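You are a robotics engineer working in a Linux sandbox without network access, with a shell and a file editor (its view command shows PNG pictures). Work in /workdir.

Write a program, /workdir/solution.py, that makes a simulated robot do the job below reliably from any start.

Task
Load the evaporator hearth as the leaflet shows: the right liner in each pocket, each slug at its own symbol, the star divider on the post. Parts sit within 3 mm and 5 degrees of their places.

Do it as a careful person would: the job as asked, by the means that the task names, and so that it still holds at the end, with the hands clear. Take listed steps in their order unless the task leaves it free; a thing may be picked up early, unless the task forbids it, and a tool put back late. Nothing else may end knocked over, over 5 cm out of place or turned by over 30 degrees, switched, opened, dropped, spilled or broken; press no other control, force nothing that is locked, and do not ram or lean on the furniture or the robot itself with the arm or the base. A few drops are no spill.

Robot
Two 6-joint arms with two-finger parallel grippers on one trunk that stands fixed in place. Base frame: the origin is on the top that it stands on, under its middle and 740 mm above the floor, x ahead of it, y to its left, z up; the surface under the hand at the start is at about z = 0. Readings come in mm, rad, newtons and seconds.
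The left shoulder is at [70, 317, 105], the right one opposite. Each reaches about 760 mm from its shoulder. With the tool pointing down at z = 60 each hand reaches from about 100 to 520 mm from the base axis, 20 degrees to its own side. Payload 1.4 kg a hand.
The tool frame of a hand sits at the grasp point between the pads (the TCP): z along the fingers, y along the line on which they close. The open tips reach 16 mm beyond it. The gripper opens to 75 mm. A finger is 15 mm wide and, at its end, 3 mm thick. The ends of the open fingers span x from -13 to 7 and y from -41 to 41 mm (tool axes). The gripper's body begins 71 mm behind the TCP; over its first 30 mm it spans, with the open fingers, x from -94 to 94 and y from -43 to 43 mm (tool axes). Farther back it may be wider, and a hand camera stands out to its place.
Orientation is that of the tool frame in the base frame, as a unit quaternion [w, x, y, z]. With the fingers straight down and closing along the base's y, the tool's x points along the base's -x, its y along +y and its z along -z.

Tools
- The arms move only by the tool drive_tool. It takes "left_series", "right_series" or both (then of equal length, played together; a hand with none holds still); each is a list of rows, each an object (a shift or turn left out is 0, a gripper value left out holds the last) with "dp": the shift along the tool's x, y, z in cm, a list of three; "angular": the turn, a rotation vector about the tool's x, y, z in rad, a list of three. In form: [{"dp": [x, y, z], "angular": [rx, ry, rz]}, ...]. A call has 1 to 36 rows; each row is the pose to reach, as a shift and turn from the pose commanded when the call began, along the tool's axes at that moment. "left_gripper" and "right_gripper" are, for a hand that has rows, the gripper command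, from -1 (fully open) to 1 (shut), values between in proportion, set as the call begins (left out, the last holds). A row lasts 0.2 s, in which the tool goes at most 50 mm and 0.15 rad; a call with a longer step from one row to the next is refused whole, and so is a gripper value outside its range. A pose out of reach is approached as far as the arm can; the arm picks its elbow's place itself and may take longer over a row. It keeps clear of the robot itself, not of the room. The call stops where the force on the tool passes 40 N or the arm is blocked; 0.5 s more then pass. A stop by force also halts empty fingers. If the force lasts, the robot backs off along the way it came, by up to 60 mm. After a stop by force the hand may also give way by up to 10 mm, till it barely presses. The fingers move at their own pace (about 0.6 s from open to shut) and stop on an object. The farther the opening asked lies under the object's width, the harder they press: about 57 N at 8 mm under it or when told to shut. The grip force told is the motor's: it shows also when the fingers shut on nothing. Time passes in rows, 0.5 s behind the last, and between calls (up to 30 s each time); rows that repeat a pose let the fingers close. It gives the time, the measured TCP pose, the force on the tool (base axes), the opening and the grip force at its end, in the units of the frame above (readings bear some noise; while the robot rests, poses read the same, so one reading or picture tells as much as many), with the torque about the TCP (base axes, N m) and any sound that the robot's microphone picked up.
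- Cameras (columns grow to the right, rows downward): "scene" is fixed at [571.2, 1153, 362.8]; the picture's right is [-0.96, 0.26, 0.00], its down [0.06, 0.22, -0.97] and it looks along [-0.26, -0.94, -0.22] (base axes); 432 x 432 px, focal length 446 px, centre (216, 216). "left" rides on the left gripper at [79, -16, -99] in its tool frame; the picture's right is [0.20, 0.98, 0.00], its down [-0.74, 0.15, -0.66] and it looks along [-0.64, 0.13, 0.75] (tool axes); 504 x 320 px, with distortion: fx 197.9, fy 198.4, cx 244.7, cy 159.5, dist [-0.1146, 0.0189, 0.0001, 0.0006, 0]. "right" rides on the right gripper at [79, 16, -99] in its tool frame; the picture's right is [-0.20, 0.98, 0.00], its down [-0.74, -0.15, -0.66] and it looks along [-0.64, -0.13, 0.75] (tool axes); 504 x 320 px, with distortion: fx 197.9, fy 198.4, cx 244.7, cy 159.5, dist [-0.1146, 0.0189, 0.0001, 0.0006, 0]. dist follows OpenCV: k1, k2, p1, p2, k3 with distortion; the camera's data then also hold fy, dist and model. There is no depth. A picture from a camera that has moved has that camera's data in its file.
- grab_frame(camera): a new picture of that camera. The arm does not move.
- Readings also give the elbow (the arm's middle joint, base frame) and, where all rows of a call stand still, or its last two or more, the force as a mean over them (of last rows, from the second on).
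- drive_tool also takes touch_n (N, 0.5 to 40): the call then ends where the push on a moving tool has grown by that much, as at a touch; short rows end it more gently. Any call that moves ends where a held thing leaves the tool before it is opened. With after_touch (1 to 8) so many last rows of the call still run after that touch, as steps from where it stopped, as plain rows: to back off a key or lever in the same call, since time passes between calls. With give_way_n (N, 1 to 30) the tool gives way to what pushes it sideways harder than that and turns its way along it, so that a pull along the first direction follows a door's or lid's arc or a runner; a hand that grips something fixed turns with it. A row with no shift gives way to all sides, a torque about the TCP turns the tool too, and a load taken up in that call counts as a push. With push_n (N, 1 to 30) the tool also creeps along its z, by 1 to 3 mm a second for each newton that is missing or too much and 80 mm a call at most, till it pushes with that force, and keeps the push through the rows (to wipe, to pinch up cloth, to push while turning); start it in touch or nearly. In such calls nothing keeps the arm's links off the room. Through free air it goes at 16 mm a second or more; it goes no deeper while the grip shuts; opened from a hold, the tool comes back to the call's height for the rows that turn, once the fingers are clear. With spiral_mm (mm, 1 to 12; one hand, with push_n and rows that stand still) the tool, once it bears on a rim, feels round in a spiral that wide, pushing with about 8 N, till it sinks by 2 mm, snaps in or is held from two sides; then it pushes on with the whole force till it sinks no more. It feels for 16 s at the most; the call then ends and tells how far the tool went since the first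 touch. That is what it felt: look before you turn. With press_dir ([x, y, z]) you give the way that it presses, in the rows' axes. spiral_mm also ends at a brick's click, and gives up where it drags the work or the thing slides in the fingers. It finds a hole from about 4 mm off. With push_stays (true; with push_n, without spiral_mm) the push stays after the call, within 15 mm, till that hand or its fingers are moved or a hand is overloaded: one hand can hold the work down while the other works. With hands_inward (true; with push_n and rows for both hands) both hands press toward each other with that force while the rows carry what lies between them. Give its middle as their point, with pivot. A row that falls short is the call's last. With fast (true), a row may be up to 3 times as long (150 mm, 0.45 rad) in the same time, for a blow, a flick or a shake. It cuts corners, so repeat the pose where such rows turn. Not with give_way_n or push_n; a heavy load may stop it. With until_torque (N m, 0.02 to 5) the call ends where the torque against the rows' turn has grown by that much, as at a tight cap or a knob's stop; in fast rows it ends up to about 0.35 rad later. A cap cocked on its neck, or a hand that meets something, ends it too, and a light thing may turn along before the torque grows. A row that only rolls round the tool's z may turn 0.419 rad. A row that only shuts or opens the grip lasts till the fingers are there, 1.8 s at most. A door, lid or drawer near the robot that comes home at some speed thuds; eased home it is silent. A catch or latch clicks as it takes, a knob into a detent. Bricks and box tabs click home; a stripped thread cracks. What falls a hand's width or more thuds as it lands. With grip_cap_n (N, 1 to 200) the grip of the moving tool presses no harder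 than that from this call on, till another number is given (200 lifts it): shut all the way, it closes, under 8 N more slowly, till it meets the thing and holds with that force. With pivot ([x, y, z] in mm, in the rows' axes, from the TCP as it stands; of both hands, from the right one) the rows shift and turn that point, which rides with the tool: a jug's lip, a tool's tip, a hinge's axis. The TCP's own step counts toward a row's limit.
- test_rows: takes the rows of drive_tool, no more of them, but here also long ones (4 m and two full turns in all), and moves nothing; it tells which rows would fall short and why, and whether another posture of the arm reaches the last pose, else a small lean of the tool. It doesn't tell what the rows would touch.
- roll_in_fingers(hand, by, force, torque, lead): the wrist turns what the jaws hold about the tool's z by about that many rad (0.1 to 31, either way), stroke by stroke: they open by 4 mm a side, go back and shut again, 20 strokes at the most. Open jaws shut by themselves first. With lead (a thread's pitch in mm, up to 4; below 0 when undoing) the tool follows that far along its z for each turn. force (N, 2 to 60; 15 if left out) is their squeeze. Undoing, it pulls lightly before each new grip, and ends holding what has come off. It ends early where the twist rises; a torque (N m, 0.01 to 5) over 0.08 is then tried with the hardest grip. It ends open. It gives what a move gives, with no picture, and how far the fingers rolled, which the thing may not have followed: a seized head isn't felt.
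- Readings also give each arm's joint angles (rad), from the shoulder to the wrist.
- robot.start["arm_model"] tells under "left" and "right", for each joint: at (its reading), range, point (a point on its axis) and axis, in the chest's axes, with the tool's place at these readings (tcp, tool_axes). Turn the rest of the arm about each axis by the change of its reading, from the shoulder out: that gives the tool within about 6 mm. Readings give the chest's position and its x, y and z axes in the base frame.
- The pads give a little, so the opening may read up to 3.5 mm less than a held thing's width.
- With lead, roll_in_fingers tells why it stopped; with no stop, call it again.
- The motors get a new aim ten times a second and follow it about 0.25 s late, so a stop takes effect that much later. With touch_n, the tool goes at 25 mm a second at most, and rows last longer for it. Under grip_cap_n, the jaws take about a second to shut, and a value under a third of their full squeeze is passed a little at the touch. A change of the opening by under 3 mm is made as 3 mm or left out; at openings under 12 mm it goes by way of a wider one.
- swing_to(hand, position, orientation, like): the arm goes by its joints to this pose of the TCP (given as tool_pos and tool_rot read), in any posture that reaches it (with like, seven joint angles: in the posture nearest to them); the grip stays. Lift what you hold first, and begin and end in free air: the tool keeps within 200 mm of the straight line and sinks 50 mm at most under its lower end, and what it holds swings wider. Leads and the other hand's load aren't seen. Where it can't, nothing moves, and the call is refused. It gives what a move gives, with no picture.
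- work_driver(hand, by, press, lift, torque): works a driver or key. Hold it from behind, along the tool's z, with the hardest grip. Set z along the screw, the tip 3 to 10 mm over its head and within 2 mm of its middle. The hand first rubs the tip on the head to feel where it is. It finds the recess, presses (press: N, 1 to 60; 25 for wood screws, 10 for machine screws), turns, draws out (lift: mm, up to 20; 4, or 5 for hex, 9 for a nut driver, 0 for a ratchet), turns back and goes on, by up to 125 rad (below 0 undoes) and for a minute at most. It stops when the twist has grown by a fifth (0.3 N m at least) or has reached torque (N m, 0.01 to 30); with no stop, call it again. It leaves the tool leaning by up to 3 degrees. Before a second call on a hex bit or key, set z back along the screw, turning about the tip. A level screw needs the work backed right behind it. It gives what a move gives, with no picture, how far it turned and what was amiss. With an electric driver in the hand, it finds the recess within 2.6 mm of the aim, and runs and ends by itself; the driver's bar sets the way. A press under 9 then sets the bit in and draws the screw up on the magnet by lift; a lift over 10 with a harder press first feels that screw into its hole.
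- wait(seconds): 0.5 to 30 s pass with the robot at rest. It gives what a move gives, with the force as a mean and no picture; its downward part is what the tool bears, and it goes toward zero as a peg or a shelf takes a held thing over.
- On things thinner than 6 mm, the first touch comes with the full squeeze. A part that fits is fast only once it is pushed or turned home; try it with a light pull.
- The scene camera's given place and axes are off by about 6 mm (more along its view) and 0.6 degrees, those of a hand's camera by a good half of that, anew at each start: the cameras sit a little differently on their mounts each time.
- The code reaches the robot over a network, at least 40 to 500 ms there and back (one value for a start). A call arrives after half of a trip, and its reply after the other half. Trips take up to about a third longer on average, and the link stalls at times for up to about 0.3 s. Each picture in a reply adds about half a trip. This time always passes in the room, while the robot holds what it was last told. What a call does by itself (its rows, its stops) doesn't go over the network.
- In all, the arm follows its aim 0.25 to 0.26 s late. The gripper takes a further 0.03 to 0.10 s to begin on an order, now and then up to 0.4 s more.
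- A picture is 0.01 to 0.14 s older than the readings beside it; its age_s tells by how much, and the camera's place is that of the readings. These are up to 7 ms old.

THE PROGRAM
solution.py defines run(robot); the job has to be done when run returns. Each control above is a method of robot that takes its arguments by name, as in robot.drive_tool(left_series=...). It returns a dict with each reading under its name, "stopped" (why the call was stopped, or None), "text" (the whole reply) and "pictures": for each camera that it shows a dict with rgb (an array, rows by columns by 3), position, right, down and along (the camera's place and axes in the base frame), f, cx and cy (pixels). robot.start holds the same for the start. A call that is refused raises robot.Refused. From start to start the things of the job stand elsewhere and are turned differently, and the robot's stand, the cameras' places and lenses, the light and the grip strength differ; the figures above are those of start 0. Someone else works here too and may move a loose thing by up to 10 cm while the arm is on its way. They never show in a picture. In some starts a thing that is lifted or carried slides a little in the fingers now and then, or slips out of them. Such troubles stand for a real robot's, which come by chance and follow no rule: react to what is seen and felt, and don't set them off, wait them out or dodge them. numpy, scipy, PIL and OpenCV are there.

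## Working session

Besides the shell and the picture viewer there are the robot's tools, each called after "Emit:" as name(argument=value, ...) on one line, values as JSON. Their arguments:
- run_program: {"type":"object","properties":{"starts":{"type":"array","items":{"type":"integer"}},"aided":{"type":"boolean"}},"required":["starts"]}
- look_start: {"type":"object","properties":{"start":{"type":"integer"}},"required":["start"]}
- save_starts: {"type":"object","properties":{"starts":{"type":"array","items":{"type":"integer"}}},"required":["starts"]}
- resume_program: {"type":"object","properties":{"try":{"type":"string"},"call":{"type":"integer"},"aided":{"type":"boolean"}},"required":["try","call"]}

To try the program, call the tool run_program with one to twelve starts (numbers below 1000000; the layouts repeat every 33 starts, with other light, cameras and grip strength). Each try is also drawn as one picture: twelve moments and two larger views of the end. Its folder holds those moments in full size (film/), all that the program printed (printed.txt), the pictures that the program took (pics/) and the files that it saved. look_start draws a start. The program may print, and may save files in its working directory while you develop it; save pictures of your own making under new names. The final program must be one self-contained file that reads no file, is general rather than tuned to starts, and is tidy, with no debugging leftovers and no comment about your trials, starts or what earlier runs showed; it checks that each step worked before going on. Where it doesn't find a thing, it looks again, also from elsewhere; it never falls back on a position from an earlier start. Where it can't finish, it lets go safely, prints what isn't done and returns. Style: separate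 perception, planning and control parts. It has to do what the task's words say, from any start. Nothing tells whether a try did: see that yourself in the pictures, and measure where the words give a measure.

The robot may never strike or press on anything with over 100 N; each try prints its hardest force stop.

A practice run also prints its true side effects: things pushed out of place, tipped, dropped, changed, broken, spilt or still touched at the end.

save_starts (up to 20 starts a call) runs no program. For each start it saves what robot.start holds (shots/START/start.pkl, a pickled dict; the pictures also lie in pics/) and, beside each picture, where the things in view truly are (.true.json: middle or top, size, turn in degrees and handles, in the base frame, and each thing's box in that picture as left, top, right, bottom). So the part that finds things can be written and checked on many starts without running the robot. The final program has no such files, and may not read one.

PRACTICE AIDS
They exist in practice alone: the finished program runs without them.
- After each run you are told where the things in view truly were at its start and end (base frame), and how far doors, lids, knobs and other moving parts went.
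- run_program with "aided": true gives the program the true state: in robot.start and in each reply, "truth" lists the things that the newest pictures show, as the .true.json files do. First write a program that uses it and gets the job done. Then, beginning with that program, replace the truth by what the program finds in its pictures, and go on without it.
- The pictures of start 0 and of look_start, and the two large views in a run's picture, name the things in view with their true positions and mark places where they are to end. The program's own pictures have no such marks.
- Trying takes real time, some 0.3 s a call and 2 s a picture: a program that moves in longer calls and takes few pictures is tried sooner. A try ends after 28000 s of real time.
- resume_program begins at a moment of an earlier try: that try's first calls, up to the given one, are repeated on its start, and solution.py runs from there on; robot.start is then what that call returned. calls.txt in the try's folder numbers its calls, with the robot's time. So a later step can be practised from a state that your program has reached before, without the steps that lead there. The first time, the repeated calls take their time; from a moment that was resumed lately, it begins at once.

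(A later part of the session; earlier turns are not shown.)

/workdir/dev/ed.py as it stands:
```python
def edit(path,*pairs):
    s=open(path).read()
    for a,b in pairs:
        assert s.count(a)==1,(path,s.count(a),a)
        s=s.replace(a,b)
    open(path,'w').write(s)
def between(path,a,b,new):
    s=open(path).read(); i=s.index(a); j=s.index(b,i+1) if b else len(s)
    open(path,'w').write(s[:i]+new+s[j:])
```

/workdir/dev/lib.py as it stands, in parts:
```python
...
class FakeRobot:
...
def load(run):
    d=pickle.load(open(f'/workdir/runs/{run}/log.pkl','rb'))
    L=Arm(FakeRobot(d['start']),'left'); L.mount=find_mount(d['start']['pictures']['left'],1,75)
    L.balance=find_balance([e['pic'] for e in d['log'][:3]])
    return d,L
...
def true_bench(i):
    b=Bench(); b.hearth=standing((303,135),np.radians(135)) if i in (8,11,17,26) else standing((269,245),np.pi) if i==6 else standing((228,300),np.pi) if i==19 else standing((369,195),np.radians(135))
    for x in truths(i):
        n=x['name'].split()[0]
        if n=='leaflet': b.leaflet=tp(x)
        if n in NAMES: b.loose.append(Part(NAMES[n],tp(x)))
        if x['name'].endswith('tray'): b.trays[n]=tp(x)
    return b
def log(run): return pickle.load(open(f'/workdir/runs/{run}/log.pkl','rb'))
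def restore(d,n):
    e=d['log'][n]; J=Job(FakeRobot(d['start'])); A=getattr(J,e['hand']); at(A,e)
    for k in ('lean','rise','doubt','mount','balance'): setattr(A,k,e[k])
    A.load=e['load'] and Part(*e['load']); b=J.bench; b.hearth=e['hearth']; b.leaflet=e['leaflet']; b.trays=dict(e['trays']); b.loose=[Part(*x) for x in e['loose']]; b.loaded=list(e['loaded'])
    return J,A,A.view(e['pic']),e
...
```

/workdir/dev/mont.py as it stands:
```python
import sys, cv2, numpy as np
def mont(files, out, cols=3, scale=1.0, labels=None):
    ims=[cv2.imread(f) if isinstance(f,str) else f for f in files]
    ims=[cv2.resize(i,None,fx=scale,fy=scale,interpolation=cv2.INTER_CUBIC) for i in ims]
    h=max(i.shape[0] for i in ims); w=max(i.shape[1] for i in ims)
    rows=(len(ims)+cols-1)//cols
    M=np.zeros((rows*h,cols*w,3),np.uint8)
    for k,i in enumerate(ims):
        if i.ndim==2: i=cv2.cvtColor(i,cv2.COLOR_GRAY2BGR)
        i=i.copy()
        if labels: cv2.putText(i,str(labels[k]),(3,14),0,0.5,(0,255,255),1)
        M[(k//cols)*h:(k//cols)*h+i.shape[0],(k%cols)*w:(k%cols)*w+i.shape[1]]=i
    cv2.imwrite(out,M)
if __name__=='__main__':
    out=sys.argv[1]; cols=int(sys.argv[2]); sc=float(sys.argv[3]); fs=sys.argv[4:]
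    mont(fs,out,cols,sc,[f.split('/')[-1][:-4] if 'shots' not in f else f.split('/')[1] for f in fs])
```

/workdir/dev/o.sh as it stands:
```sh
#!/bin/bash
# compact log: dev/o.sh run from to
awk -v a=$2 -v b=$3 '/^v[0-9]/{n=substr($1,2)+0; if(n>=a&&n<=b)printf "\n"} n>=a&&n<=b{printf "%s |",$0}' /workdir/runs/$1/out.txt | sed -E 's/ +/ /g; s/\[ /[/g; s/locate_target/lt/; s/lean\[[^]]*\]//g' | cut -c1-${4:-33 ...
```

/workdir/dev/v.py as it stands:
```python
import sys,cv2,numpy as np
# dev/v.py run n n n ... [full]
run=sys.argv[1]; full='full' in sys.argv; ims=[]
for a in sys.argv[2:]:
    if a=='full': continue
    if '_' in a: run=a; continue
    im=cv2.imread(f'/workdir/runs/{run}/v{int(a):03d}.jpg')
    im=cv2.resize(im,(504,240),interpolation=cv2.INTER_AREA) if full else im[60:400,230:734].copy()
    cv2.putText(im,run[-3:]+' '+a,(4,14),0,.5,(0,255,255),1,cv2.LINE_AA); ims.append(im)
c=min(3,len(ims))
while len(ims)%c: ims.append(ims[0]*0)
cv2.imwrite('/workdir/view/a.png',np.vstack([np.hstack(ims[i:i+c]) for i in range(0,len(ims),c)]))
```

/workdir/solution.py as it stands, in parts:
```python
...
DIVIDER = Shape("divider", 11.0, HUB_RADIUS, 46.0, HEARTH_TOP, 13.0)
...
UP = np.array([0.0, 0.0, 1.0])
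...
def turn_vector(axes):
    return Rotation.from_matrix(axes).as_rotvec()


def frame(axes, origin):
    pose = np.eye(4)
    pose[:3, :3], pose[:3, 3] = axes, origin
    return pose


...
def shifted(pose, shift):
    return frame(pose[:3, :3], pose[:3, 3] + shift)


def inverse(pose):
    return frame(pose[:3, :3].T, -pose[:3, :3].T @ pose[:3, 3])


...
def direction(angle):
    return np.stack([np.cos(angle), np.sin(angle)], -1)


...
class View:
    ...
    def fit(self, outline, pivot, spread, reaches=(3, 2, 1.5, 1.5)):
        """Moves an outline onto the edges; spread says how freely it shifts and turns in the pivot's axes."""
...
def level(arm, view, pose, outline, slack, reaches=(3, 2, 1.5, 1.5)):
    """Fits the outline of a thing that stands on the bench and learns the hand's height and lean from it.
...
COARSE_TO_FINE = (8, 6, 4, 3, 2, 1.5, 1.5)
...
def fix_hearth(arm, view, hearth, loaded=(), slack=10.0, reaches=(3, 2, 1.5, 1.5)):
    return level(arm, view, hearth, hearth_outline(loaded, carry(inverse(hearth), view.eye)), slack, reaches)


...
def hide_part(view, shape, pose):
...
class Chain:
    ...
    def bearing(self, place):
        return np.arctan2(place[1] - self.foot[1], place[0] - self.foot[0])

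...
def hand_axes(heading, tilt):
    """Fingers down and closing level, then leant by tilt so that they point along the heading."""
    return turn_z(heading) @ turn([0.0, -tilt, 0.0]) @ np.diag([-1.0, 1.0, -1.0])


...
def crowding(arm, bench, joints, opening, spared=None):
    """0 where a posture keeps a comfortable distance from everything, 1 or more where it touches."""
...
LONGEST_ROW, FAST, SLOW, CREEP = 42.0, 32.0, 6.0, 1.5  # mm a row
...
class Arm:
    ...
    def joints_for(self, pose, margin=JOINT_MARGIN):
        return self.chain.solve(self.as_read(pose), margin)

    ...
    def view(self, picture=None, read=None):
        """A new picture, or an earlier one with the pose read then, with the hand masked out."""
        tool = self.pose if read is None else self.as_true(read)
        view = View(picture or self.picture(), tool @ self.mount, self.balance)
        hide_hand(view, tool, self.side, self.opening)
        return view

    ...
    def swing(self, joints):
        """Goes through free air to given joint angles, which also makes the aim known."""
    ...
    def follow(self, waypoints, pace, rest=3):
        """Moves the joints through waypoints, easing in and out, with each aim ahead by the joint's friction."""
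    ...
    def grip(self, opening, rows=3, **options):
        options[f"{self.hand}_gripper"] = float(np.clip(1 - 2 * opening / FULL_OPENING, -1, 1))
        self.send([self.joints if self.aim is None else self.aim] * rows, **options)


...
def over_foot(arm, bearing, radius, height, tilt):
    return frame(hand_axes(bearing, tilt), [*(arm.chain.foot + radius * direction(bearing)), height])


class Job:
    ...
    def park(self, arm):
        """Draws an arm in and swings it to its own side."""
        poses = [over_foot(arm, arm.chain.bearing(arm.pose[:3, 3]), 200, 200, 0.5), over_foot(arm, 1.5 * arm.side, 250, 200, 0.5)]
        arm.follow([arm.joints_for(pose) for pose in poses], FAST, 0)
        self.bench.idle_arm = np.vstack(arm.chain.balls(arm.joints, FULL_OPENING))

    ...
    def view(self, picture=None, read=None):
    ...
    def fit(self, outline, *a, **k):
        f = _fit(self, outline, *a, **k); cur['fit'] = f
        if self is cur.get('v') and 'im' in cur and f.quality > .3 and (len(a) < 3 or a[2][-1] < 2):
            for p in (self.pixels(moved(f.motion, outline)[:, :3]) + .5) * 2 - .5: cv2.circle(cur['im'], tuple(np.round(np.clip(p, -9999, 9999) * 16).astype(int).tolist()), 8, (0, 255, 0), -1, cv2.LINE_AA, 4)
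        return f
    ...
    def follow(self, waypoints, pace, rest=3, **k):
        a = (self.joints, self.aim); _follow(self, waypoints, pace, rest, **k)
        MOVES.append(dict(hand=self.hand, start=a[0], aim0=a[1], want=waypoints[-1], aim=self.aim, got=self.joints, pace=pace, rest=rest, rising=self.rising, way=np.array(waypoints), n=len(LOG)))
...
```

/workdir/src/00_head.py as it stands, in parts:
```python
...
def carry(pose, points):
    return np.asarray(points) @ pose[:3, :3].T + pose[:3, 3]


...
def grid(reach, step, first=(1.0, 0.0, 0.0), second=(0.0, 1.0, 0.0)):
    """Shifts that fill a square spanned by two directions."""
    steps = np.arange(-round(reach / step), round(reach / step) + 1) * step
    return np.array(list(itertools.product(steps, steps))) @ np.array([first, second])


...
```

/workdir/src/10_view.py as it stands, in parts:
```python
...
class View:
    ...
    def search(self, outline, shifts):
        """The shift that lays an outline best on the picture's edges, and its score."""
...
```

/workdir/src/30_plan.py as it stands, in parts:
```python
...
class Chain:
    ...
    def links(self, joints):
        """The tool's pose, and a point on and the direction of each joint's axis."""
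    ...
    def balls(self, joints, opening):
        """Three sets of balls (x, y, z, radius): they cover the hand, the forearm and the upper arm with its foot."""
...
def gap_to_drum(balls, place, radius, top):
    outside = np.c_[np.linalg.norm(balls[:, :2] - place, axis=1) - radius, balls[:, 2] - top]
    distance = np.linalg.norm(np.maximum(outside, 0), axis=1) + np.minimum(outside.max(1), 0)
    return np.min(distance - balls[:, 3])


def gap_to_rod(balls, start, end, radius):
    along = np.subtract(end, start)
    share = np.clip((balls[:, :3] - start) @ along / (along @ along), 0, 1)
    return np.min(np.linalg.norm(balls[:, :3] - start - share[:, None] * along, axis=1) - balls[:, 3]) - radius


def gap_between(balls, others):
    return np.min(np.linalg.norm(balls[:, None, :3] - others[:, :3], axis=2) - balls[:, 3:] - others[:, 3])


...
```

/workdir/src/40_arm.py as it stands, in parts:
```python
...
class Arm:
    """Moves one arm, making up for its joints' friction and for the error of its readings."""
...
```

Emit:
run_program(starts=[3,55,58,52], aided=true)

```text
start 3: the program ran to its end; ended at 547 s after 325 calls; force stops 0; side effects: none; picture: runs/013_start3/film.png
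truly, at the start (base frame, mm): molybdenum liner middle [474.0, 395.0, 16.0], turned -123.0 degrees; gold slug middle [208.0, -33.0, 16.0], turned -105.0 degrees; graphite liner middle [454.0, 492.0, 16.0], turned -123.0 degrees; titanium slug middle [201.0, 54.0, 16.0], turned -141.0 degrees; alumina liner middle [377.0, 375.0, 16.0], turned -123.0 degrees; germanium slug middle [288.0, 61.0, 16.0], turned -123.0 degrees; graphite liner middle [435.0, 336.0, 16.0], turned -123.0 degrees; aluminium slug middle [161.0, 7.0, 16.0], turned -132.0 degrees; molybdenum liner middle [415.0, 433.0, 16.0], turned -123.0 degrees; copper slug middle [241.0, 101.0, 16.0], turned -150.0 degrees; graphite liner middle [512.0, 453.0, 16.0], turned -123.0 degrees; silica slug middle [248.0, 14.0, 16.0], turned -114.0 degrees; star divider middle [296.0, -181.0, 23.0], turned 65.0 degrees; liner tray middle [444.0, 414.0, 6.0], turned -123.0 degrees; slug tray middle [224.0, 34.0, 6.0], turned -130.0 degrees; leaflet middle [598.0, 27.0, 133.0], turned -122.0 degrees
truly, at the end (base frame, mm): molybdenum liner middle [331.0, 235.0, 53.0], turned -156.0 degrees; gold slug middle [331.0, 235.0, 57.0], turned -51.0 degrees; graphite liner middle [317.0, 184.0, 53.0], turned -168.0 degrees; titanium slug middle [317.0, 184.0, 57.0], turned -95.0 degrees; alumina liner middle [354.0, 148.0, 53.0], turned -159.0 degrees; germanium slug middle [355.0, 148.0, 57.0], turned -111.0 degrees; graphite liner middle [404.0, 162.0, 53.0], turned -164.0 degrees; aluminium slug middle [404.0, 162.0, 57.0], turned -99.0 degrees; molybdenum liner middle [418.0, 212.0, 53.0], turned 161.0 degrees; copper slug middle [418.0, 212.0, 57.0], turned -120.0 degrees; graphite liner middle [381.0, 248.0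, 53.0], turned -159.0 degrees; silica slug middle [381.0, 248.0, 57.0], turned -73.0 degrees; star divider middle [368.0, 198.0, 79.0], turned 105.0 degrees; glove box middle [-60.0, -647.0, 35.0], turned -131.0 degrees; slug tray middle [224.0, 34.0, 6.0], turned -130.0 degrees; liner tray middle [444.0, 414.0, 6.0], turned -123.0 degrees
stock: ['divider', 'graphite', 'graphite', 'alumina', 'graphite', 'molybdenum', 'molybdenum']
stock: ['divider', 'Au', 'Cu', 'SiO2', 'Al', 'Ge', 'Ti']
Traceback (most recent call last):
  File "solution.py", line 1389, in run
    Job(robot).run()
    ~~~~~~~~~~~~~~^^
  File "solution.py", line 1384, in run
    view = self.locate_target(arm, symbol, 5.0)
  File "solution.py", line 1313, in locate_target
    raise Trouble("the hearth isn't where it was")
<run_path>.Trouble: the hearth isn't where it was

start 55: the program ran to its end; ended at 512 s after 329 calls; force stops 0; side effects: none; picture: runs/013_start55/film.png
truly, at the start (base frame, mm): molybdenum liner middle [547.0, 401.0, 16.0], turned -127.0 degrees; gold slug middle [127.0, 35.0, 16.0], turned -121.0 degrees; graphite liner middle [534.0, 499.0, 16.0], turned -127.0 degrees; titanium slug middle [144.0, 121.0, 16.0], turned -157.0 degrees; alumina liner middle [449.0, 388.0, 16.0], turned -127.0 degrees; germanium slug middle [230.0, 105.0, 16.0], turned -139.0 degrees; graphite liner middle [505.0, 346.0, 16.0], turned -127.0 degrees; aluminium slug middle [92.0, 86.0, 16.0], turned -148.0 degrees; molybdenum liner middle [492.0, 444.0, 16.0], turned -127.0 degrees; copper slug middle [195.0, 156.0, 16.0], turned -166.0 degrees; graphite liner middle [590.0, 457.0, 16.0], turned -127.0 degrees; silica slug middle [178.0, 70.0, 16.0], turned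 -130.0 degrees; star divider middle [250.0, -84.0, 23.0], turned -135.0 degrees; liner tray middle [520.0, 423.0, 6.0], turned -127.0 degrees; slug tray middle [161.0, 95.0, 6.0], turned -146.0 degrees; leaflet middle [617.0, 35.0, 133.0], turned -135.0 degrees
truly, at the end (base frame, mm): molybdenum liner middle [331.0, 235.0, 53.0], turned -155.0 degrees; gold slug middle [331.0, 234.0, 57.0], turned -73.0 degrees; graphite liner middle [318.0, 184.0, 53.0], turned -169.0 degrees; titanium slug middle [318.0, 184.0, 57.0], turned -112.0 degrees; alumina liner middle [354.0, 147.0, 53.0], turned -170.0 degrees; germanium slug middle [355.0, 147.0, 57.0], turned -122.0 degrees; graphite liner middle [405.0, 161.0, 53.0], turned -159.0 degrees; aluminium slug middle [405.0, 161.0, 57.0], turned -161.0 degrees; molybdenum liner middle [418.0, 211.0, 53.0], turned -156.0 degrees; copper slug middle [418.0, 211.0, 57.0], turned -105.0 degrees; graphite liner middle [381.0, 248.0, 53.0], turned -156.0 degrees; silica slug middle [381.0, 248.0, 57.0], turned -84.0 degrees; star divider middle [368.0, 198.0, 79.0], turned -75.0 degrees; glove box middle [-60.0, -647.0, 35.0], turned -131.0 degrees; slug tray middle [161.0, 95.0, 6.0], turned -146.0 degrees; leaflet middle [617.0, 35.0, 133.0], turned -135.0 degrees
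stock: ['divider', 'alumina', 'graphite', 'graphite', 'graphite', 'molybdenum', 'molybdenum']
stock: ['divider', 'Au', 'Cu', 'Al', 'SiO2', 'Ge', 'Ti']

start 58: the program ran to its end; ended at 387 s after 233 calls; force stops 0; side effects: none; picture: runs/013_start58/film.png
truly, at the start (base frame, mm): molybdenum liner middle [511.0, 447.0, 16.0], turned -127.0 degrees; gold slug middle [173.0, 79.0, 16.0], turned -78.0 degrees; graphite liner middle [497.0, 545.0, 16.0], turned -127.0 degrees; titanium slug middle [126.0, 153.0, 16.0], turned -114.0 degrees; alumina liner middle [413.0, 433.0, 16.0], turned -127.0 degrees; germanium slug middle [200.0, 200.0, 16.0], turned -96.0 degrees; graphite liner middle [469.0, 391.0, 16.0], turned -127.0 degrees; aluminium slug middle [113.0, 93.0, 16.0], turned -105.0 degrees; molybdenum liner middle [455.0, 489.0, 16.0], turned -127.0 degrees; copper slug middle [140.0, 214.0, 16.0], turned -123.0 degrees; graphite liner middle [553.0, 503.0, 16.0], turned -127.0 degrees; silica slug middle [187.0, 139.0, 16.0], turned -87.0 degrees; star divider middle [277.0, -140.0, 23.0], turned -77.0 degrees; leaflet middle [619.0, 32.0, 133.0], turned -132.0 degrees; liner tray middle [483.0, 468.0, 6.0], turned -127.0 degrees; slug tray middle [156.0, 146.0, 6.0], turned -103.0 degrees
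truly, at the end (base frame, mm): molybdenum liner middle [331.0, 234.0, 53.0], turned -164.0 degrees; gold slug middle [332.0, 234.0, 57.0], turned -33.0 degrees; graphite liner middle [318.0, 185.0, 53.0], turned 171.0 degrees; titanium slug middle [318.0, 185.0, 57.0], turned -23.0 degrees; alumina liner middle [354.0, 147.0, 53.0], turned -172.0 degrees; germanium slug middle [355.0, 148.0, 57.0], turned -37.0 degrees; graphite liner middle [405.0, 161.0, 53.0], turned -163.0 degrees; aluminium slug middle [405.0, 161.0, 57.0], turned -49.0 degrees; molybdenum liner middle [418.0, 211.0, 53.0], turned -172.0 degrees; copper slug middle [140.0, 214.0, 16.0], turned -123.0 degrees; graphite liner middle [381.0, 248.0, 53.0], turned -159.0 degrees; silica slug middle [187.0, 139.0, 16.0], turned -87.0 degrees; star divider middle [277.0, -140.0, 23.0], turned -77.0 degrees; slug tray middle [156.0, 146.0, 6.0], turned -103.0 degrees; glove box middle [-60.0, -647.0, 35.0], turned -131.0 degrees; liner tray middle [483.0, 468.0, 6.0], turned -127.0 degrees
stock: ['divider', 'alumina', 'graphite', 'graphite', 'graphite', 'molybdenum', 'molybdenum']
stock: ['divider', 'Au', 'Cu', 'Ge', 'SiO2', 'Al', 'Ti']
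Traceback (most recent call last):
  File "solution.py", line 1378, in run
    self.pick(arm, part, plan_grasp(arm, self.bench, part, self.seat_of(kind, symbol)))
    ~~~~~~~~~^^^^^^^^^^^^^^^^^^^^^^^^^^^^^^^^^^^^^^^^^^^^^^^^^^^^^^^^^^^^^^^^^^^^^^^^^^
  File "solution.py", line 1330, in pick
    arm.settle(part.pose @ grasp, 1.3)
    ~~~~~~~~~~^^^^^^^^^^^^^^^^^^^^^^^^
  File "solution.py", line 1149, in settle
    lead = self.aim - self.joints
           ~~~~~~~~~^~~~~~~~~~~~~
TypeError: unsupported operand type(s) for -: 'NoneType' and 'float'

start 52: the program ran to its end; ended at 261 s after 141 calls; force stops 0; side effects: hearth liner0 is still touched; picture: runs/013_start52/film.png
truly, at the start (base frame, mm): molybdenum liner middle [314.0, 546.0, 16.0], turned -87.0 degrees; gold slug middle [181.0, 5.0, 16.0], turned -91.0 degrees; graphite liner middle [241.0, 613.0, 16.0], turned -87.0 degrees; titanium slug middle [152.0, 88.0, 16.0], turned -127.0 degrees; alumina liner middle [247.0, 473.0, 16.0], turned -87.0 degrees; germanium slug middle [235.0, 117.0, 16.0], turned -109.0 degrees; graphite liner middle [317.0, 476.0, 16.0], turned -87.0 degrees; aluminium slug middle [125.0, 32.0, 16.0], turned -118.0 degrees; molybdenum liner middle [244.0, 543.0, 16.0], turned -87.0 degrees; copper slug middle [179.0, 144.0, 16.0], turned -136.0 degrees; graphite liner middle [310.0, 616.0, 16.0], turned -87.0 degrees; silica slug middle [208.0, 61.0, 16.0], turned -100.0 degrees; star divider middle [479.0, -32.0, 23.0], turned -70.0 degrees; liner tray middle [279.0, 544.0, 6.0], turned -87.0 degrees; glove box middle [515.0, -600.0, 35.0], turned -86.0 degrees; leaflet middle [498.0, 337.0, 133.0], turned -92.0 degrees
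truly, at the end (base frame, mm): molybdenum liner middle [315.0, 549.0, 40.0], turned -87.0 degrees; gold slug middle [181.0, 5.0, 16.0], turned -91.0 degrees; graphite liner middle [194.0, 255.0, 53.0], turned -107.0 degrees; titanium slug middle [152.0, 88.0, 16.0], turned -127.0 degrees; alumina liner middle [246.0, 255.0, 53.0], turned -106.0 degrees; aluminium slug middle [125.0, 32.0, 16.0], turned -118.0 degrees; molybdenum liner middle [246.0, 345.0, 53.0], turned -166.0 degrees; copper slug middle [179.0, 144.0, 16.0], turned -136.0 degrees; graphite liner middle [194.0, 345.0, 53.0], turned -75.0 degrees; silica slug middle [208.0, 61.0, 16.0], turned -100.0 degrees; star divider middle [479.0, -32.0, 23.0], turned -70.0 degrees; liner tray middle [279.0, 544.0, 6.0], turned -87.0 degrees; wipe pack middle [515.0, 710.0, 23.0], turned -95.0 degrees; leaflet middle [498.0, 337.0, 133.0], turned -92.0 degrees; swab tub middle [515.0, 850.0, 69.0], turned -90.0 degrees
stock: ['divider', 'alumina', 'graphite', 'graphite', 'graphite', 'molybdenum', 'molybdenum']
Traceback (most recent call last):
  File "solution.py", line 1344, in goal
    return self.seat_of(kind, target) @ standing((0, 0), yaw, height) @ inverse(arm.load.pose)
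                                        ~~~~~~~~^^^^^^^^^^^^^^^^^^^^^
  File "solution.py", line 93, in standing
    return frame(turn_z(yaw), [place[0], place[1], height])
                 ~~~~~~^^^^^
  File "solution.py", line 78, in turn_z
    return turn(angle * UP)
                ~~~~~~^~~~
TypeError: unsupported operand type(s) for *: 'NoneType' and 'float'
```

```bash
cd /workdir && for r in 3 55; do n=$(grep -c "^v" runs/013_start$r/out.txt); dev/o.sh 013_start$r $((n-10)) $n 300; done; tail -30 runs/013_start58/out.txt | grep -v "^  File\|\^\^" | cut -c1-400 | head -8; grep "^v" runs/013_start52/out.txt | tail -3; grep -h "\[[0-9.]*s\]" runs/013*/out.txt
```

```text
v91 t486 run/place [386.3 249.5 92.5] tilt 7 roll -4 open 29.1 F [4.3 -0.2 11. ] |
v92 t491 run/lt [382.1 251.9 119.5] tilt 6 roll -4 open 40.2 F [0.3 0.2 -3.3] | level q0.76 s0.80 d[0.5 0.4]  rise 0.3 | seating SiO2 0.86 [-0.5 0. ] 0.98 1.0 [-3.8 0.3 4.5] [-0.8 -1.6 0. ] |
v93 t498 pick/locate [281. -162. 78.8] tilt 21 roll 0 open 43.2 F [4.9 -9.6 1.7] | level q0.81 s0.96 d[-7.3 9.8]  rise -7.9 |
v94 t501 pick/locate [295.6 -175.1 71.1] tilt 23 roll -2 open 43.2 F [-5.8 9.6 -2.2] | level q0.82 s1.00 d[2.6 0.8]  rise -7.0 |
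v95 t517 pick/locate [299.7 -176.6 47. ] tilt 23 roll -2 open 23.4 F [2.5 -6.8 0. ] | level q0.87 s0.96 d[0. -0.5]  rise -7.7 |
v96 t524 place/lt [360.4 202.5 143.5] tilt 22 roll -8 open 23.4 F [4.5 -3.5 0.6] | fix_held q0.52/0.52 top[-4.9 0. 2.2] was[-5. -0. 2.4] rot[-0.3 -1.4 -0.2] | level q0.46 s0.42 d[-2.5 0.2]  rise -4.6 |
v97 t527 place/lt [358.1 203.7 121.4] tilt 21 roll -7 open 23.4 F [-1. -1.1 0.4] | fix_held q0.57/0.57 top[-4.8 -0.1 2.1] was[-4.9 0. 2.2] rot[0.1 -0.1 0.2] | level q0.45 s0.50 d[6.2 1. ]  rise -3.4 |
v98 t537 place/lt [366.8 204.4 121.8] tilt 21 roll -7 open 23.4 F [-0.3 -0.2 -0.8] | fix_held q0.55/0.55 top[-4.9 0. 2.1] was[-4.8 -0.1 2.1] rot[0.1 -0.1 -0. ] | level q0.47 s0.49 d[0.5 0.6]  rise -2.8 | release divider [-0.7 -0.5 1.4] 1.0 |
v99 t542 run/place [366.6 203.8 103.6] tilt 22 roll -8 open 23.4 F [0.3 -1.1 0. ] |
v100 t546 run/lt [373.4 201.5 145.9] tilt 24 roll -7 open 32.4 F [-4.5 1.3 -2.4] | level q0.36 s0.70 None | TROUBLE the hearth isn't where it was |Traceback (most recent call last): | File "solution.py", line 1449, in run | try: _run(robot) | ~~~~^^^^^^^ | File "solution.py", line 1389, in run | Job


v90 t464 run/place [380.3 246.2 82.3] tilt 6 roll -7 open 29.1 F [0.2 -0.2 2.7] |
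v91 t468 run/lt [379.5 246.1 114.3] tilt 6 roll -7 open 40.0 F [0.7 1. -2.5] | level q0.75 s0.84 d[-0.7 -2. ]  rise 1.1 | seating SiO2 0.87 [-1. 1.] 0.99 1.0 [-4.5 1.7 5.6] [-0.8 -1.5 0. ] |
v92 t474 pick/locate [252.1 -88.1 81.6] tilt 5 roll -0 open 43.0 F [6.5 -9.8 2.4] | level q0.84 s0.92 d[-1.8 3.4]  rise -4.9 |
v93 t476 pick/locate [242.4 -88.3 63.6] tilt 5 roll 0 open 43.0 F [4.3 -7.5 1.7] | level q0.85 s0.90 d[-0.9 -0.2]  rise -4.9 |
v94 t485 pick/locate [242.8 -88.5 48.2] tilt 6 roll 1 open 23.3 F [-0.8 0.4 0. ] | level q0.84 s0.89 d[0.8 0.7]  rise -4.4 |
v95 t491 place/lt [369.5 193.1 144.2] tilt 5 roll 15 open 23.3 F [7. -3.4 0.9] | fix_held q0.57/0.57 top[-1.5 0.1 2.8] was[-1.3 -0.1 2.8] rot[0.3 -0.4 -0. ] | level q0.85 s0.51 d[-2.1 2.4]  rise 0.4 |
v96 t494 place/lt [367.6 194.6 123.8] tilt 5 roll 15 open 23.3 F [6.4 -2.2 0. ] | fix_held q0.58/0.58 top[-1.1 0.1 2.2] was[-1.5 0.1 2.8] rot[0.1 0.1 0.1] | level q0.82 s0.54 d[-0. 0.2]  rise 0.3 |
v97 t502 place/lt [367.7 196.5 126.4] tilt 5 roll 15 open 23.3 F [0.3 -1.6 -5.8] | fix_held q0.58/0.58 top[-1.1 0.2 2.1] was[-1.1 0.1 2.2] rot[0.2 -0.1 0. ] | level q0.86 s0.50 d[-0.3 -0.3]  rise 0.2 | release divider [-1.3 -0.7 2.3] 1.0 |
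v98 t507 run/place [366.7 195.4 106.3] tilt 5 roll 15 open 23.3 F [1.7 -1.1 2.5] |
v99 t512 run/lt [368.7 195.6 146.8] tilt 6 roll 15 open 32.3 F [-6.2 1.9 -3.5] | level q0.86 s0.79 d[-0.1 -0.5]  rise 1.1 | seating divider 0.66 [0.5 0.5] 0.82 1.0 [-0.6 0.3 2.2] [-0.1 0.1 0.4] |

    release Al [0.2 1.2 6.7] 6.4
v73 t370 run/place [403.7 158.9  81.8] tilt 5 roll 4 open 29.4 F [1.1 0.2 2.2]
v74 t374 run/locate_target [404.6 159.9 118.1] tilt 6 roll 4 open 40.3 F [-7.2  2.7 -3.1]
    level q0.81 s0.67 d[-0.3  1.9] lean[-0.6  1.8] rise -0.4 
    seating Al 0.83 [0. 0.] 0.96 1.0 [-2.4  0.5  3.9] [-0.6 -3.5  0. ]
v75 t383 pick/locate [134.  198.3  76.2] tilt -12 roll -68 open 50.4 F [1.3 0.1 2.8]
    level q0.76 s0.73 d[-2.7  3. ] lean[-0.1  2.1] rise -2.1 
    cup 0.8 [ 1.  -0.2]
v40 t248 pick/locate [307.3 554.4  76.1] tilt -11 roll -0 open 58.2 F [-4.9 -5.7 -2.1]
v41 t252 pick/locate [306.4 556.9  52.8] tilt -11 roll -0 open 58.2 F [-0.5 -1.4  2.8]
v42 t259 pick/locate [306.2 556.4  32.4] tilt -11 roll -1 open 36.4 F [-0.7 -0.7  1.8]
    plan_grasp  [4.8s]
```

View /workdir/runs/013_start55/film.png

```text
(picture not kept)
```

```bash
cd /workdir && python3 dev/v.py 013_start3 95 96 98 99 100 013_start55 95 97 98 99; grep '!!' runs/013*/out.txt | cut -c1-420
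```

```text
runs/013_start58/out.txt:   !! 386.7 None ["left hand out of reach, approached as far as the arm can: row 1 (row 1: the arm would meet the robot's body; short by 6.0 mm and 0.035 rad)", "left joints allow a turn about the tool's z of: [0.0, -0.349]"]
```

View /workdir/view/a.png

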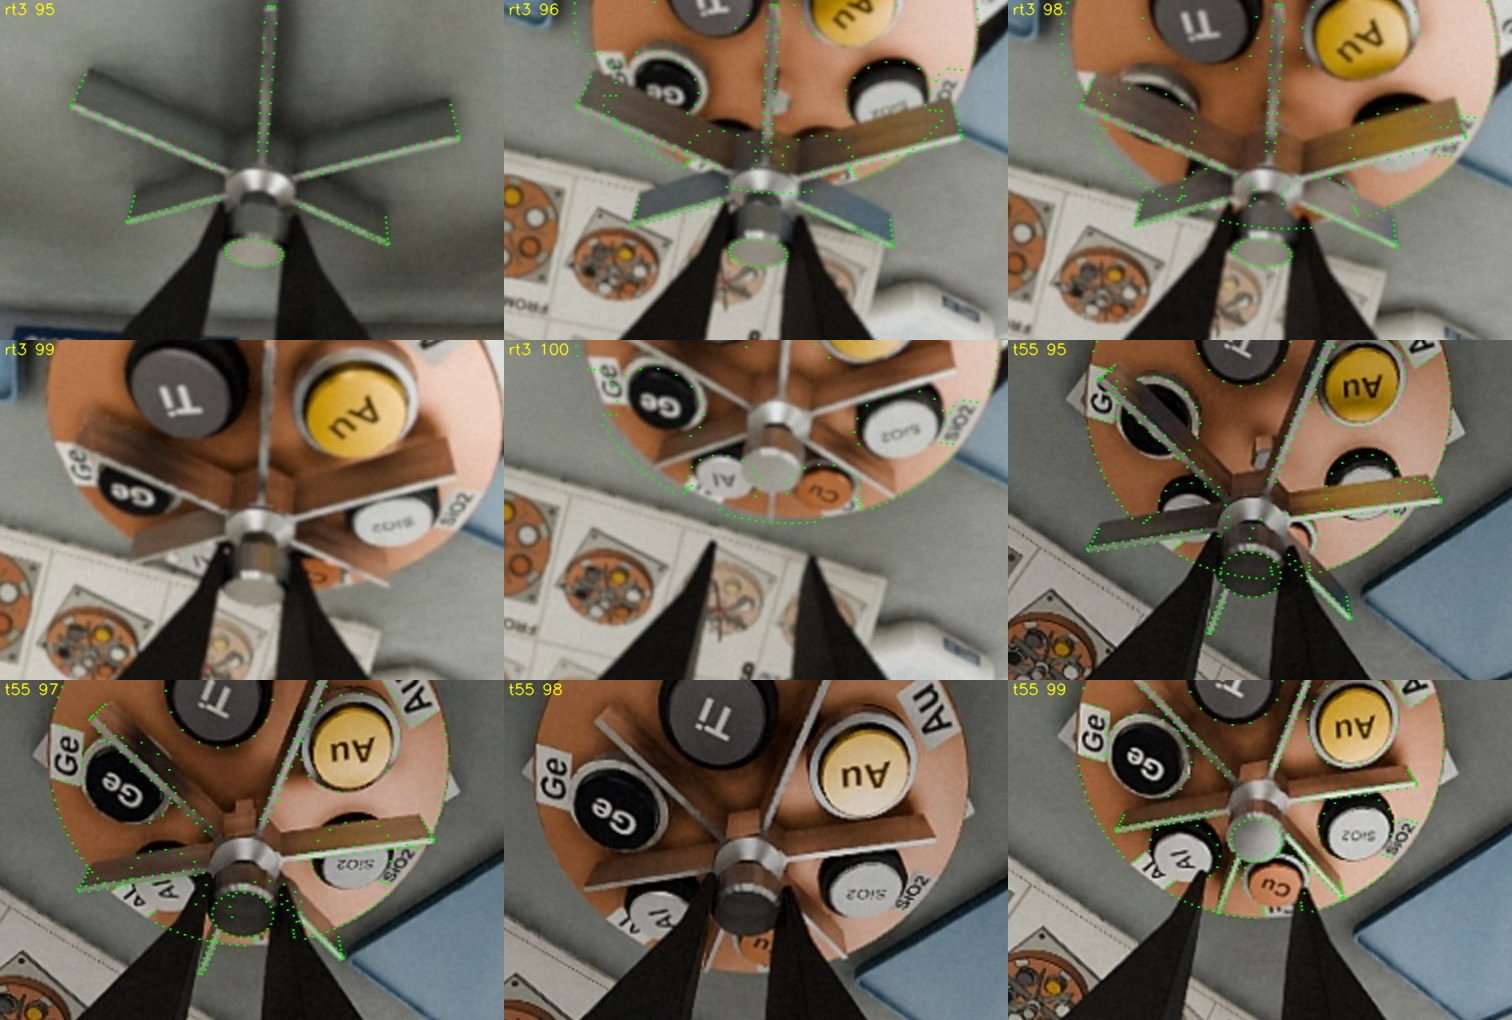

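```bash
cd /workdir && cat > dev/e5.py <<'EOF'


import pickle
def run(robot):
    job = Job(robot); arm = job.left
    for a in (job.left, job.right): a.swing(a.joints)
    job.park(job.right)
    arm.follow([arm.joints_for(over_foot(arm, arm.chain.bearing(arm.pose[:3, 3]), 185, 220, 0.36))], FAST, 0)
    arm.follow([arm.joints_for(over_foot(arm, -0.7, 230, 150, 0.1))], FAST)
    arm.grip(50.0)
    rng = np.random.default_rng(1); res = []
    start = inverse(arm.chain.pose(arm.aim))
    while len(res) < 900:
        p = np.array([rng.uniform(50, 230), rng.uniform(-40, 300), rng.choice([33., 33., 76., 120.])])
        tilt, roll = rng.uniform(-0.3, 0.5), rng.uniform(-1.8, 1.8)
        pose = frame(hand_axes(arm.chain.bearing(p) + roll, tilt), p)
        j = arm.joints_for(pose)
        if j is None: continue
        c = crowding(arm, job.bench, j, 50.)
        if c > 1.8: continue
        if c == 0 and rng.random() < 0.4: continue
        steps = [start @ shifted(pose, (max(p[2], 130) - p[2]) * UP), start @ pose]
        rows = [{"dp": (s[:3, 3] / 10).tolist(), "angular": turn_vector(s[:3, :3]).tolist()} for s in steps[1:]]
        r = robot.test_rows(left_series=rows)
        res.append((pose, j, tilt, roll, r["text"]))
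    pickle.dump((dict(robot.start), res, job.bench.idle_arm), open("probe.pkl", "wb"))
EOF
cat src/*.py dev/e5.py > solution.py
cat > /tmp/t.py <<'EOF'
exec(open('/workdir/dev/lib.py').read())
d=log('013_start3')
for n in (96,97,98,100):
  for mode in (0,1):
    J,A,v,e=restore(d,n)
    if mode: 
        e0=d['log'][92]; A.lean,A.rise=e0['lean'],e0['rise']; A.doubt=np.array([3,.02,.02]); v=A.view(e['pic']); J.bench.hearth=e0['hearth']
    if A.load: hide_part(v,DIVIDER,A.pose@A.load.pose)
    d0=A.doubt
    h=fix_hearth(A,v,J.bench.hearth,J.bench.loaded,20,COARSE_TO_FINE[1:])
    print(n,mode,d0,None if h is None else (round(level.fit.quality,2),h[:2,3],np.degrees(A.lean),round(A.rise,1)))
EOF
python3 /tmp/t.py
```

```text
96 0 [6.   0.03 0.03] (np.float64(0.42), array([362.25, 197.28]), array([-1.97, -0.51, -0.  ]), np.float64(-6.9))
96 1 [3.   0.02 0.02] (np.float64(0.77), array([371.98, 198.85]), array([-2.49, -0.9 , -0.  ]), np.float64(1.9))
97 0 [0.81 0.01 0.01] None
97 1 [3.   0.02 0.02] (np.float64(0.73), array([373.18, 198.49]), array([-2.12, -1.47, -0.01]), np.float64(1.7))
98 0 [0.75 0.01 0.01] (np.float64(0.48), array([372.12, 202.03]), array([ 0.7 , -0.52, -0.  ]), np.float64(-2.8))
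98 1 [3.   0.02 0.02] (np.float64(0.75), array([372.42, 198.6 ]), array([-2.31, -1.13, -0.01]), np.float64(2.1))
100 0 [0.92 0.01 0.01] None
100 1 [3.   0.02 0.02] (np.float64(0.68), array([371.96, 199.3 ]), array([-2.05, -1.07, -0.01]), np.float64(2.2))
```

Emit:
run_program(starts=[58], aided=true)

```text
start 58: the program ran to its end; ended at 104 s after 906 calls; force stops 0; side effects: none; picture: runs/014_start58/film.png
truly, at the start (base frame, mm): molybdenum liner middle [511.0, 447.0, 16.0], turned -127.0 degrees; gold slug middle [173.0, 79.0, 16.0], turned -78.0 degrees; graphite liner middle [497.0, 545.0, 16.0], turned -127.0 degrees; titanium slug middle [126.0, 153.0, 16.0], turned -114.0 degrees; alumina liner middle [413.0, 433.0, 16.0], turned -127.0 degrees; germanium slug middle [200.0, 200.0, 16.0], turned -96.0 degrees; graphite liner middle [469.0, 391.0, 16.0], turned -127.0 degrees; aluminium slug middle [113.0, 93.0, 16.0], turned -105.0 degrees; molybdenum liner middle [455.0, 489.0, 16.0], turned -127.0 degrees; copper slug middle [140.0, 214.0, 16.0], turned -123.0 degrees; graphite liner middle [553.0, 503.0, 16.0], turned -127.0 degrees; silica slug middle [187.0, 139.0, 16.0], turned -87.0 degrees; star divider middle [277.0, -140.0, 23.0], turned -77.0 degrees; leaflet middle [619.0, 32.0, 133.0], turned -132.0 degrees; liner tray middle [483.0, 468.0, 6.0], turned -127.0 degrees; slug tray middle [156.0, 146.0, 6.0], turned -103.0 degrees
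truly, at the end (base frame, mm): molybdenum liner middle [511.0, 447.0, 16.0], turned -127.0 degrees; gold slug middle [173.0, 79.0, 16.0], turned -78.0 degrees; graphite liner middle [497.0, 545.0, 16.0], turned -127.0 degrees; titanium slug middle [126.0, 153.0, 16.0], turned -114.0 degrees; alumina liner middle [413.0, 433.0, 16.0], turned -127.0 degrees; germanium slug middle [200.0, 200.0, 16.0], turned -96.0 degrees; graphite liner middle [469.0, 391.0, 16.0], turned -127.0 degrees; aluminium slug middle [113.0, 93.0, 16.0], turned -105.0 degrees; molybdenum liner middle [455.0, 489.0, 16.0], turned -127.0 degrees; copper slug middle [140.0, 214.0, 16.0], turned -123.0 degrees; graphite liner middle [553.0, 503.0, 16.0], turned -127.0 degrees; silica slug middle [187.0, 139.0, 16.0], turned -87.0 degrees; star divider middle [277.0, -140.0, 23.0], turned -77.0 degrees; slug tray middle [156.0, 146.0, 6.0], turned -103.0 degrees; glove box middle [-60.0, -647.0, 35.0], turned -131.0 degrees; leaflet middle [619.0, 32.0, 133.0], turned -132.0 degrees
```

```bash
cd /workdir && cat > /tmp/t.py <<'EOF'
exec(open('/workdir/dev/lib.py').read())
import re,collections
st,res,idle=pickle.load(open('runs/014_start58/probe.pkl','rb'))
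A=Arm(FakeRobot(st),'left')
print(collections.Counter(re.sub(r'[-\d.]+','#',t)[:230] for *_,t in res).most_common(5))
rows=[]
for pose,j,tilt,roll,t in res:
    hand,fore,up=A.chain.balls(j,50.); whole=np.vstack([hand,fore])
    g=[gap_to_drum(whole,(0,0),55,75),gap_to_rod(whole,(0,0,90),(-130,0,600),36),gap_between(hand,up[:3]),gap_between(hand,up[3:])]
    rows.append([*pose[:3,3],np.degrees(tilt),np.degrees(roll),*g,'body' in t])
rows=np.array(rows); m=rows[:,5:9].min(1)
for lo in range(-20,60,5):
    k=(m>=lo)&(m<lo+5); print(lo,k.sum(),int(rows[k,9].sum()),np.bincount(rows[k&(rows[:,9]>0),5:9].argmin(1),minlength=4))
print(rows[(rows[:,9]>0)&(m>6)].round(0).astype(int))
EOF
python3 /tmp/t.py
```

```text
[('every row is in reach', 846), ("left hand would fall short: row # (row #: the arm would meet the robot's body; short by # mm and # rad; no clear posture reaches the last pose from here; it does with the tool turned by [#, #, #] rad about the base axes)", 34), ("left hand would fall short: row # (row #: the arm would meet the robot's body; short by # mm and # rad; no clear posture reaches the last pose from here)", 19), ("left hand would fall short: row # (row #: the arm would meet the robot's body; short by # mm and # rad; another posture of the arm reaches the last pose)", 1)]
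-20 7 4 [0 0 1 3]
-15 44 18 [ 2  3  0 13]
-10 48 12 [ 0  2  0 10]
-5 47 3 [0 0 0 3]
0 63 5 [0 0 0 5]
5 58 3 [0 1 0 2]
10 71 3 [0 0 0 3]
15 82 4 [0 0 0 4]
20 35 1 [0 0 0 1]
25 44 0 [0 0 0 0]
30 31 1 [0 0 0 1]
35 43 0 [0 0 0 0]
40 32 0 [0 0 0 0]
45 37 0 [0 0 0 0]
50 33 0 [0 0 0 0]
55 31 0 [0 0 0 0]
[[ 75 149  33   9 -76  43  43  48  32   1]
 [ 74 170  33  26 -95  77  88  25  12   1]
 [ 78 162  33   3  53  68  88  30  18   1]
 [ 87 155  33  27 -78  74  82  40  22   1]
 [104 165  33 -16 -90  31   8  39  27   1]
 [ 63 150  33  27 -48  64  70  22  14   1]
 [ 62 171  33   5  90  78  93  24   7   1]
 [ 67 162  33  20  63  63  57  32  14   1]
 [ 66 173  33 -13 -79  46  26  31  17   1]
 [112 165  33  24  73  63  80  36  18   1]
 [ 54 167  33 -10 -90  59  45  30  16   1]]
```

```bash
cd /workdir && cat > /tmp/t.py <<'EOF'
exec(open('/workdir/dev/lib.py').read())
import re,collections
st,res,idle=pickle.load(open('runs/014_start58/probe.pkl','rb'))
A=Arm(FakeRobot(st),'left')
y=np.array(['body' in r[4] for r in res])
L=[A.chain.links(r[1]) for r in res]
P_=np.array([l[0] for l in L]); Q=np.array([l[1] for l in L]); Jn=np.array([r[1] for r in res])
print(carry(inverse(P_[0]),Q[0]).round(0), Q[0][:3].round(0))
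def seg(p,a,b):
    u=b-a; s=np.clip(((p-a)*u).sum(-1)/(u*u).sum(-1),0,1); return np.linalg.norm(p-a-s[:,None]*u,axis=1)
N=len(y); z=np.zeros((N,3))
targets={'upper':(Q[:,1],Q[:,2]),'shoulder':(Q[:,1],Q[:,1]+.01),'base':(z+[*A.chain.foot,0],z+[*A.chain.foot,105]),'mast':(z+[0,0,90],z+[-130,0,600]),'trunk':(z,z+[0,0,105]),'trunk2':(z,z+[0,0,300])}
left=y.copy()
for it in range(4):
    best=[]
    for x in range(-100,111,10):
      for yy in range(-40,41,20):
        for zz in range(-240,21,10):
            p=P_[:,:3,:3]@np.array([x,yy,zz])+P_[:,:3,3]
            for k,(a,b) in targets.items():
                d=seg(p,a,b); t=np.sort(d[~y])[1]; best.append(((d[left]<t).sum(),k,x,yy,zz,round(t,1)))
    best.sort(reverse=True); print(left.sum(),best[:3])
    _,k,x,yy,zz,t=best[0]; left&=~(seg(P_[:,:3,:3]@np.array([x,yy,zz])+P_[:,:3,3],*targets[k])<t)
for i in np.where(left)[0]: print(P_[i,:3,3].round(0),np.degrees(res[i][2:4]).round(0),re.search(r'short by \S+',res[i][4])[0])
EOF
python3 /tmp/t.py | sed 's/np.int64//g; s/np.float64//g'
```

```text
[[ 174.  -65.   46.]
 [ 163.  -60.    2.]
 [ 201.  -57. -259.]
 [ -43.    3. -240.]
 [ -82.   10. -166.]
 [ -44.    0. -131.]] [[ 60. 300.  64.]
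 [ 63. 280. 105.]
 [ 64. 267. 369.]]
54 [((23), 'upper', -20, 0, -70, (98.0)), ((23), 'shoulder', -20, 0, -70, (98.0)), ((20), 'upper', -10, 0, -70, (91.7))]
31 [((6), 'upper', 0, -40, -70, (63.1)), ((6), 'upper', 0, -40, -80, (63.2)), ((6), 'upper', -10, -20, -70, (83.8))]
25 [((5), 'upper', 90, -40, -110, (45.0)), ((5), 'trunk', -40, 0, -90, (93.4)), ((5), 'trunk', -40, 0, -100, (96.0))]
20 [((5), 'trunk', -40, 0, -90, (93.4)), ((5), 'trunk', -40, 0, -100, (96.0)), ((5), 'trunk', -40, 0, -110, (99.1))]
[ 75. 149.  33.] [  9. -76.] short by 4.0
[157. 238.  33.] [-8. 85.] short by 3.0
[ 71. -38.  33.] [13. 98.] short by 82.0
[101. 202.  76.] [ 2. 65.] short by 4.0
[54. 14. 76.] [-5. 47.] short by 9.0
[ 74. 170.  33.] [ 26. -95.] short by 34.0
[ 78. 162.  33.] [ 3. 53.] short by 3.0
[ 87. 155.  33.] [ 27. -78.] short by 6.0
[104. 165.  33.] [-16. -90.] short by 12.0
[ 63. 150.  33.] [ 27. -48.] short by 12.0
[ 62. 171.  33.] [ 5. 90.] short by 41.0
[ 67. 162.  33.] [20. 63.] short by 22.0
[ 66. 173.  33.] [-13. -79.] short by 46.0
[112. 165.  33.] [24. 73.] short by 4.0
[ 54. 167.  33.] [-10. -90.] short by 48.0
```

```bash
cd /workdir && python3 - <<'EOF'
import sys; sys.path.insert(0,'/workdir/dev')
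from ed import *
between('dev/e5.py','    while len(res)','    pickle.dump','''    while len(res) < 2000:
        out = np.r_[direction(rng.uniform(-1.7, -0.3)), 0]
        p = np.r_[arm.chain.foot, rng.choice([30., 30., 76., 120.])] + out * rng.uniform(95, 180)
        tilt, roll = rng.uniform(-0.45, 0.25), rng.uniform(-2.0, 2.0)
        pose = frame(hand_axes(arm.chain.bearing(p) + roll, tilt), p)
        j = arm.joints_for(pose)
        if j is None: continue
        hand, fore, up = arm.chain.balls(j, 50.)
        if not -20 < gap_between(hand, up) < 45: continue
        steps = [start @ shifted(pose, 80 * out + 20 * UP), start @ pose]
        rows = [{"dp": (s[:3, 3] / 10).tolist(), "angular": turn_vector(s[:3, :3]).tolist()} for s in steps]
        r = robot.test_rows(left_series=rows)
        res.append((pose, j, tilt, roll, r["text"]))
''')
EOF
cat src/*.py dev/e5.py > solution.py
cat > /tmp/t.py <<'EOF'
exec(open('/workdir/dev/lib.py').read())
o=[]
for i in range(33):
    b=true_bench(i); A=Arm(FakeRobot(start(i)),'left')
    d=sorted(np.linalg.norm(p.pose[:2,3]-A.chain.foot) for p in b.loose); o.append((int(d[0]),i))
print(sorted(o))
EOF
python3 /tmp/t.py
```

```text
[(117, 25), (139, 2), (147, 10), (150, 16), (151, 0), (151, 15), (158, 1), (159, 29), (168, 20), (176, 6), (180, 24), (181, 9), (183, 4), (188, 14), (190, 27), (192, 32), (196, 19), (197, 22), (204, 5), (214, 7), (215, 23), (223, 13), (224, 28), (235, 18), (237, 31), (250, 12), (265, 21), (269, 3), (303, 30), (307, 11), (324, 26), (339, 8), (356, 17)]
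```

Emit:
run_program(starts=[58], aided=true)

```text
start 58: the program ran to its end; ended at 206 s after 2006 calls; force stops 0; side effects: none; picture: runs/015_start58/film.png
truly, at the start (base frame, mm): molybdenum liner middle [511.0, 447.0, 16.0], turned -127.0 degrees; gold slug middle [173.0, 79.0, 16.0], turned -78.0 degrees; graphite liner middle [497.0, 545.0, 16.0], turned -127.0 degrees; titanium slug middle [126.0, 153.0, 16.0], turned -114.0 degrees; alumina liner middle [413.0, 433.0, 16.0], turned -127.0 degrees; germanium slug middle [200.0, 200.0, 16.0], turned -96.0 degrees; graphite liner middle [469.0, 391.0, 16.0], turned -127.0 degrees; aluminium slug middle [113.0, 93.0, 16.0], turned -105.0 degrees; molybdenum liner middle [455.0, 489.0, 16.0], turned -127.0 degrees; copper slug middle [140.0, 214.0, 16.0], turned -123.0 degrees; graphite liner middle [553.0, 503.0, 16.0], turned -127.0 degrees; silica slug middle [187.0, 139.0, 16.0], turned -87.0 degrees; star divider middle [277.0, -140.0, 23.0], turned -77.0 degrees; leaflet middle [619.0, 32.0, 133.0], turned -132.0 degrees; liner tray middle [483.0, 468.0, 6.0], turned -127.0 degrees; slug tray middle [156.0, 146.0, 6.0], turned -103.0 degrees
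truly, at the end (base frame, mm): molybdenum liner middle [511.0, 447.0, 16.0], turned -127.0 degrees; gold slug middle [173.0, 79.0, 16.0], turned -78.0 degrees; graphite liner middle [497.0, 545.0, 16.0], turned -127.0 degrees; titanium slug middle [126.0, 153.0, 16.0], turned -114.0 degrees; alumina liner middle [413.0, 433.0, 16.0], turned -127.0 degrees; germanium slug middle [200.0, 200.0, 16.0], turned -96.0 degrees; graphite liner middle [469.0, 391.0, 16.0], turned -127.0 degrees; aluminium slug middle [113.0, 93.0, 16.0], turned -105.0 degrees; molybdenum liner middle [455.0, 489.0, 16.0], turned -127.0 degrees; copper slug middle [140.0, 214.0, 16.0], turned -123.0 degrees; graphite liner middle [553.0, 503.0, 16.0], turned -127.0 degrees; silica slug middle [187.0, 139.0, 16.0], turned -87.0 degrees; star divider middle [277.0, -140.0, 23.0], turned -77.0 degrees; slug tray middle [156.0, 146.0, 6.0], turned -103.0 degrees; glove box middle [-60.0, -647.0, 35.0], turned -131.0 degrees; leaflet middle [619.0, 32.0, 133.0], turned -132.0 degrees
```

```bash
cd /workdir && cat > /tmp/t.py <<'EOF'
exec(open('/workdir/dev/lib.py').read())
import re,collections
from scipy.optimize import minimize
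st,res,idle=pickle.load(open('runs/015_start58/probe.pkl','rb'))
res=[r for r in res if 'row 1' not in r[4]]
A=Arm(FakeRobot(st),'left')
def others(j):
    hand,fore,up=A.chain.balls(j,50.); whole=np.vstack([hand,fore])
    return min(gap_to_drum(whole,(0,0),55,75),gap_to_rod(whole,(0,0,90),(-130,0,600),36))
res=[r for r in res if others(r[1])>12]
y=np.array(['body' in r[4] for r in res]); print(len(y),y.sum())
g=np.array([gap_between(*A.chain.balls(r[1],50.)[::2]) for r in res])
for lo in range(-20,45,5): k=(g>=lo)&(g<lo+5); print(lo,k.sum(),y[k].sum(),end=' | ')
print()
import matplotlib; matplotlib.use('Agg'); import matplotlib.pyplot as plt
fig,ax=plt.subplots(1,3,figsize=(15,5))
for a,z in zip(ax,(30,76,120)):
    for r,yy in zip(res,y):
        if abs(r[0][2,3]-z)<1:
            a.plot(np.degrees(r[3]),np.linalg.norm(carry(r[0],[0,0,-75])[:2]-A.chain.foot),'r.' if yy else 'g.')
    a.set_title(z); a.grid()
plt.tight_layout(); plt.savefig('view/a.png',dpi=80)
EOF
python3 /tmp/t.py
```

```text
1783 378
-20 115 71 | -15 126 58 | -10 174 65 | -5 157 55 | 0 183 37 | 5 146 32 | 10 150 20 | 15 163 16 | 20 130 12 | 25 114 10 | 30 114 1 | 35 113 1 | 40 98 0 | Traceback (most recent call last):
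  File "/tmp/t.py", line 15, in <module>
    import matplotlib; matplotlib.use('Agg'); import matplotlib.pyplot as plt
    ^^^^^^^^^^^^^^^^^
ModuleNotFoundError: No module named 'matplotlib'
```

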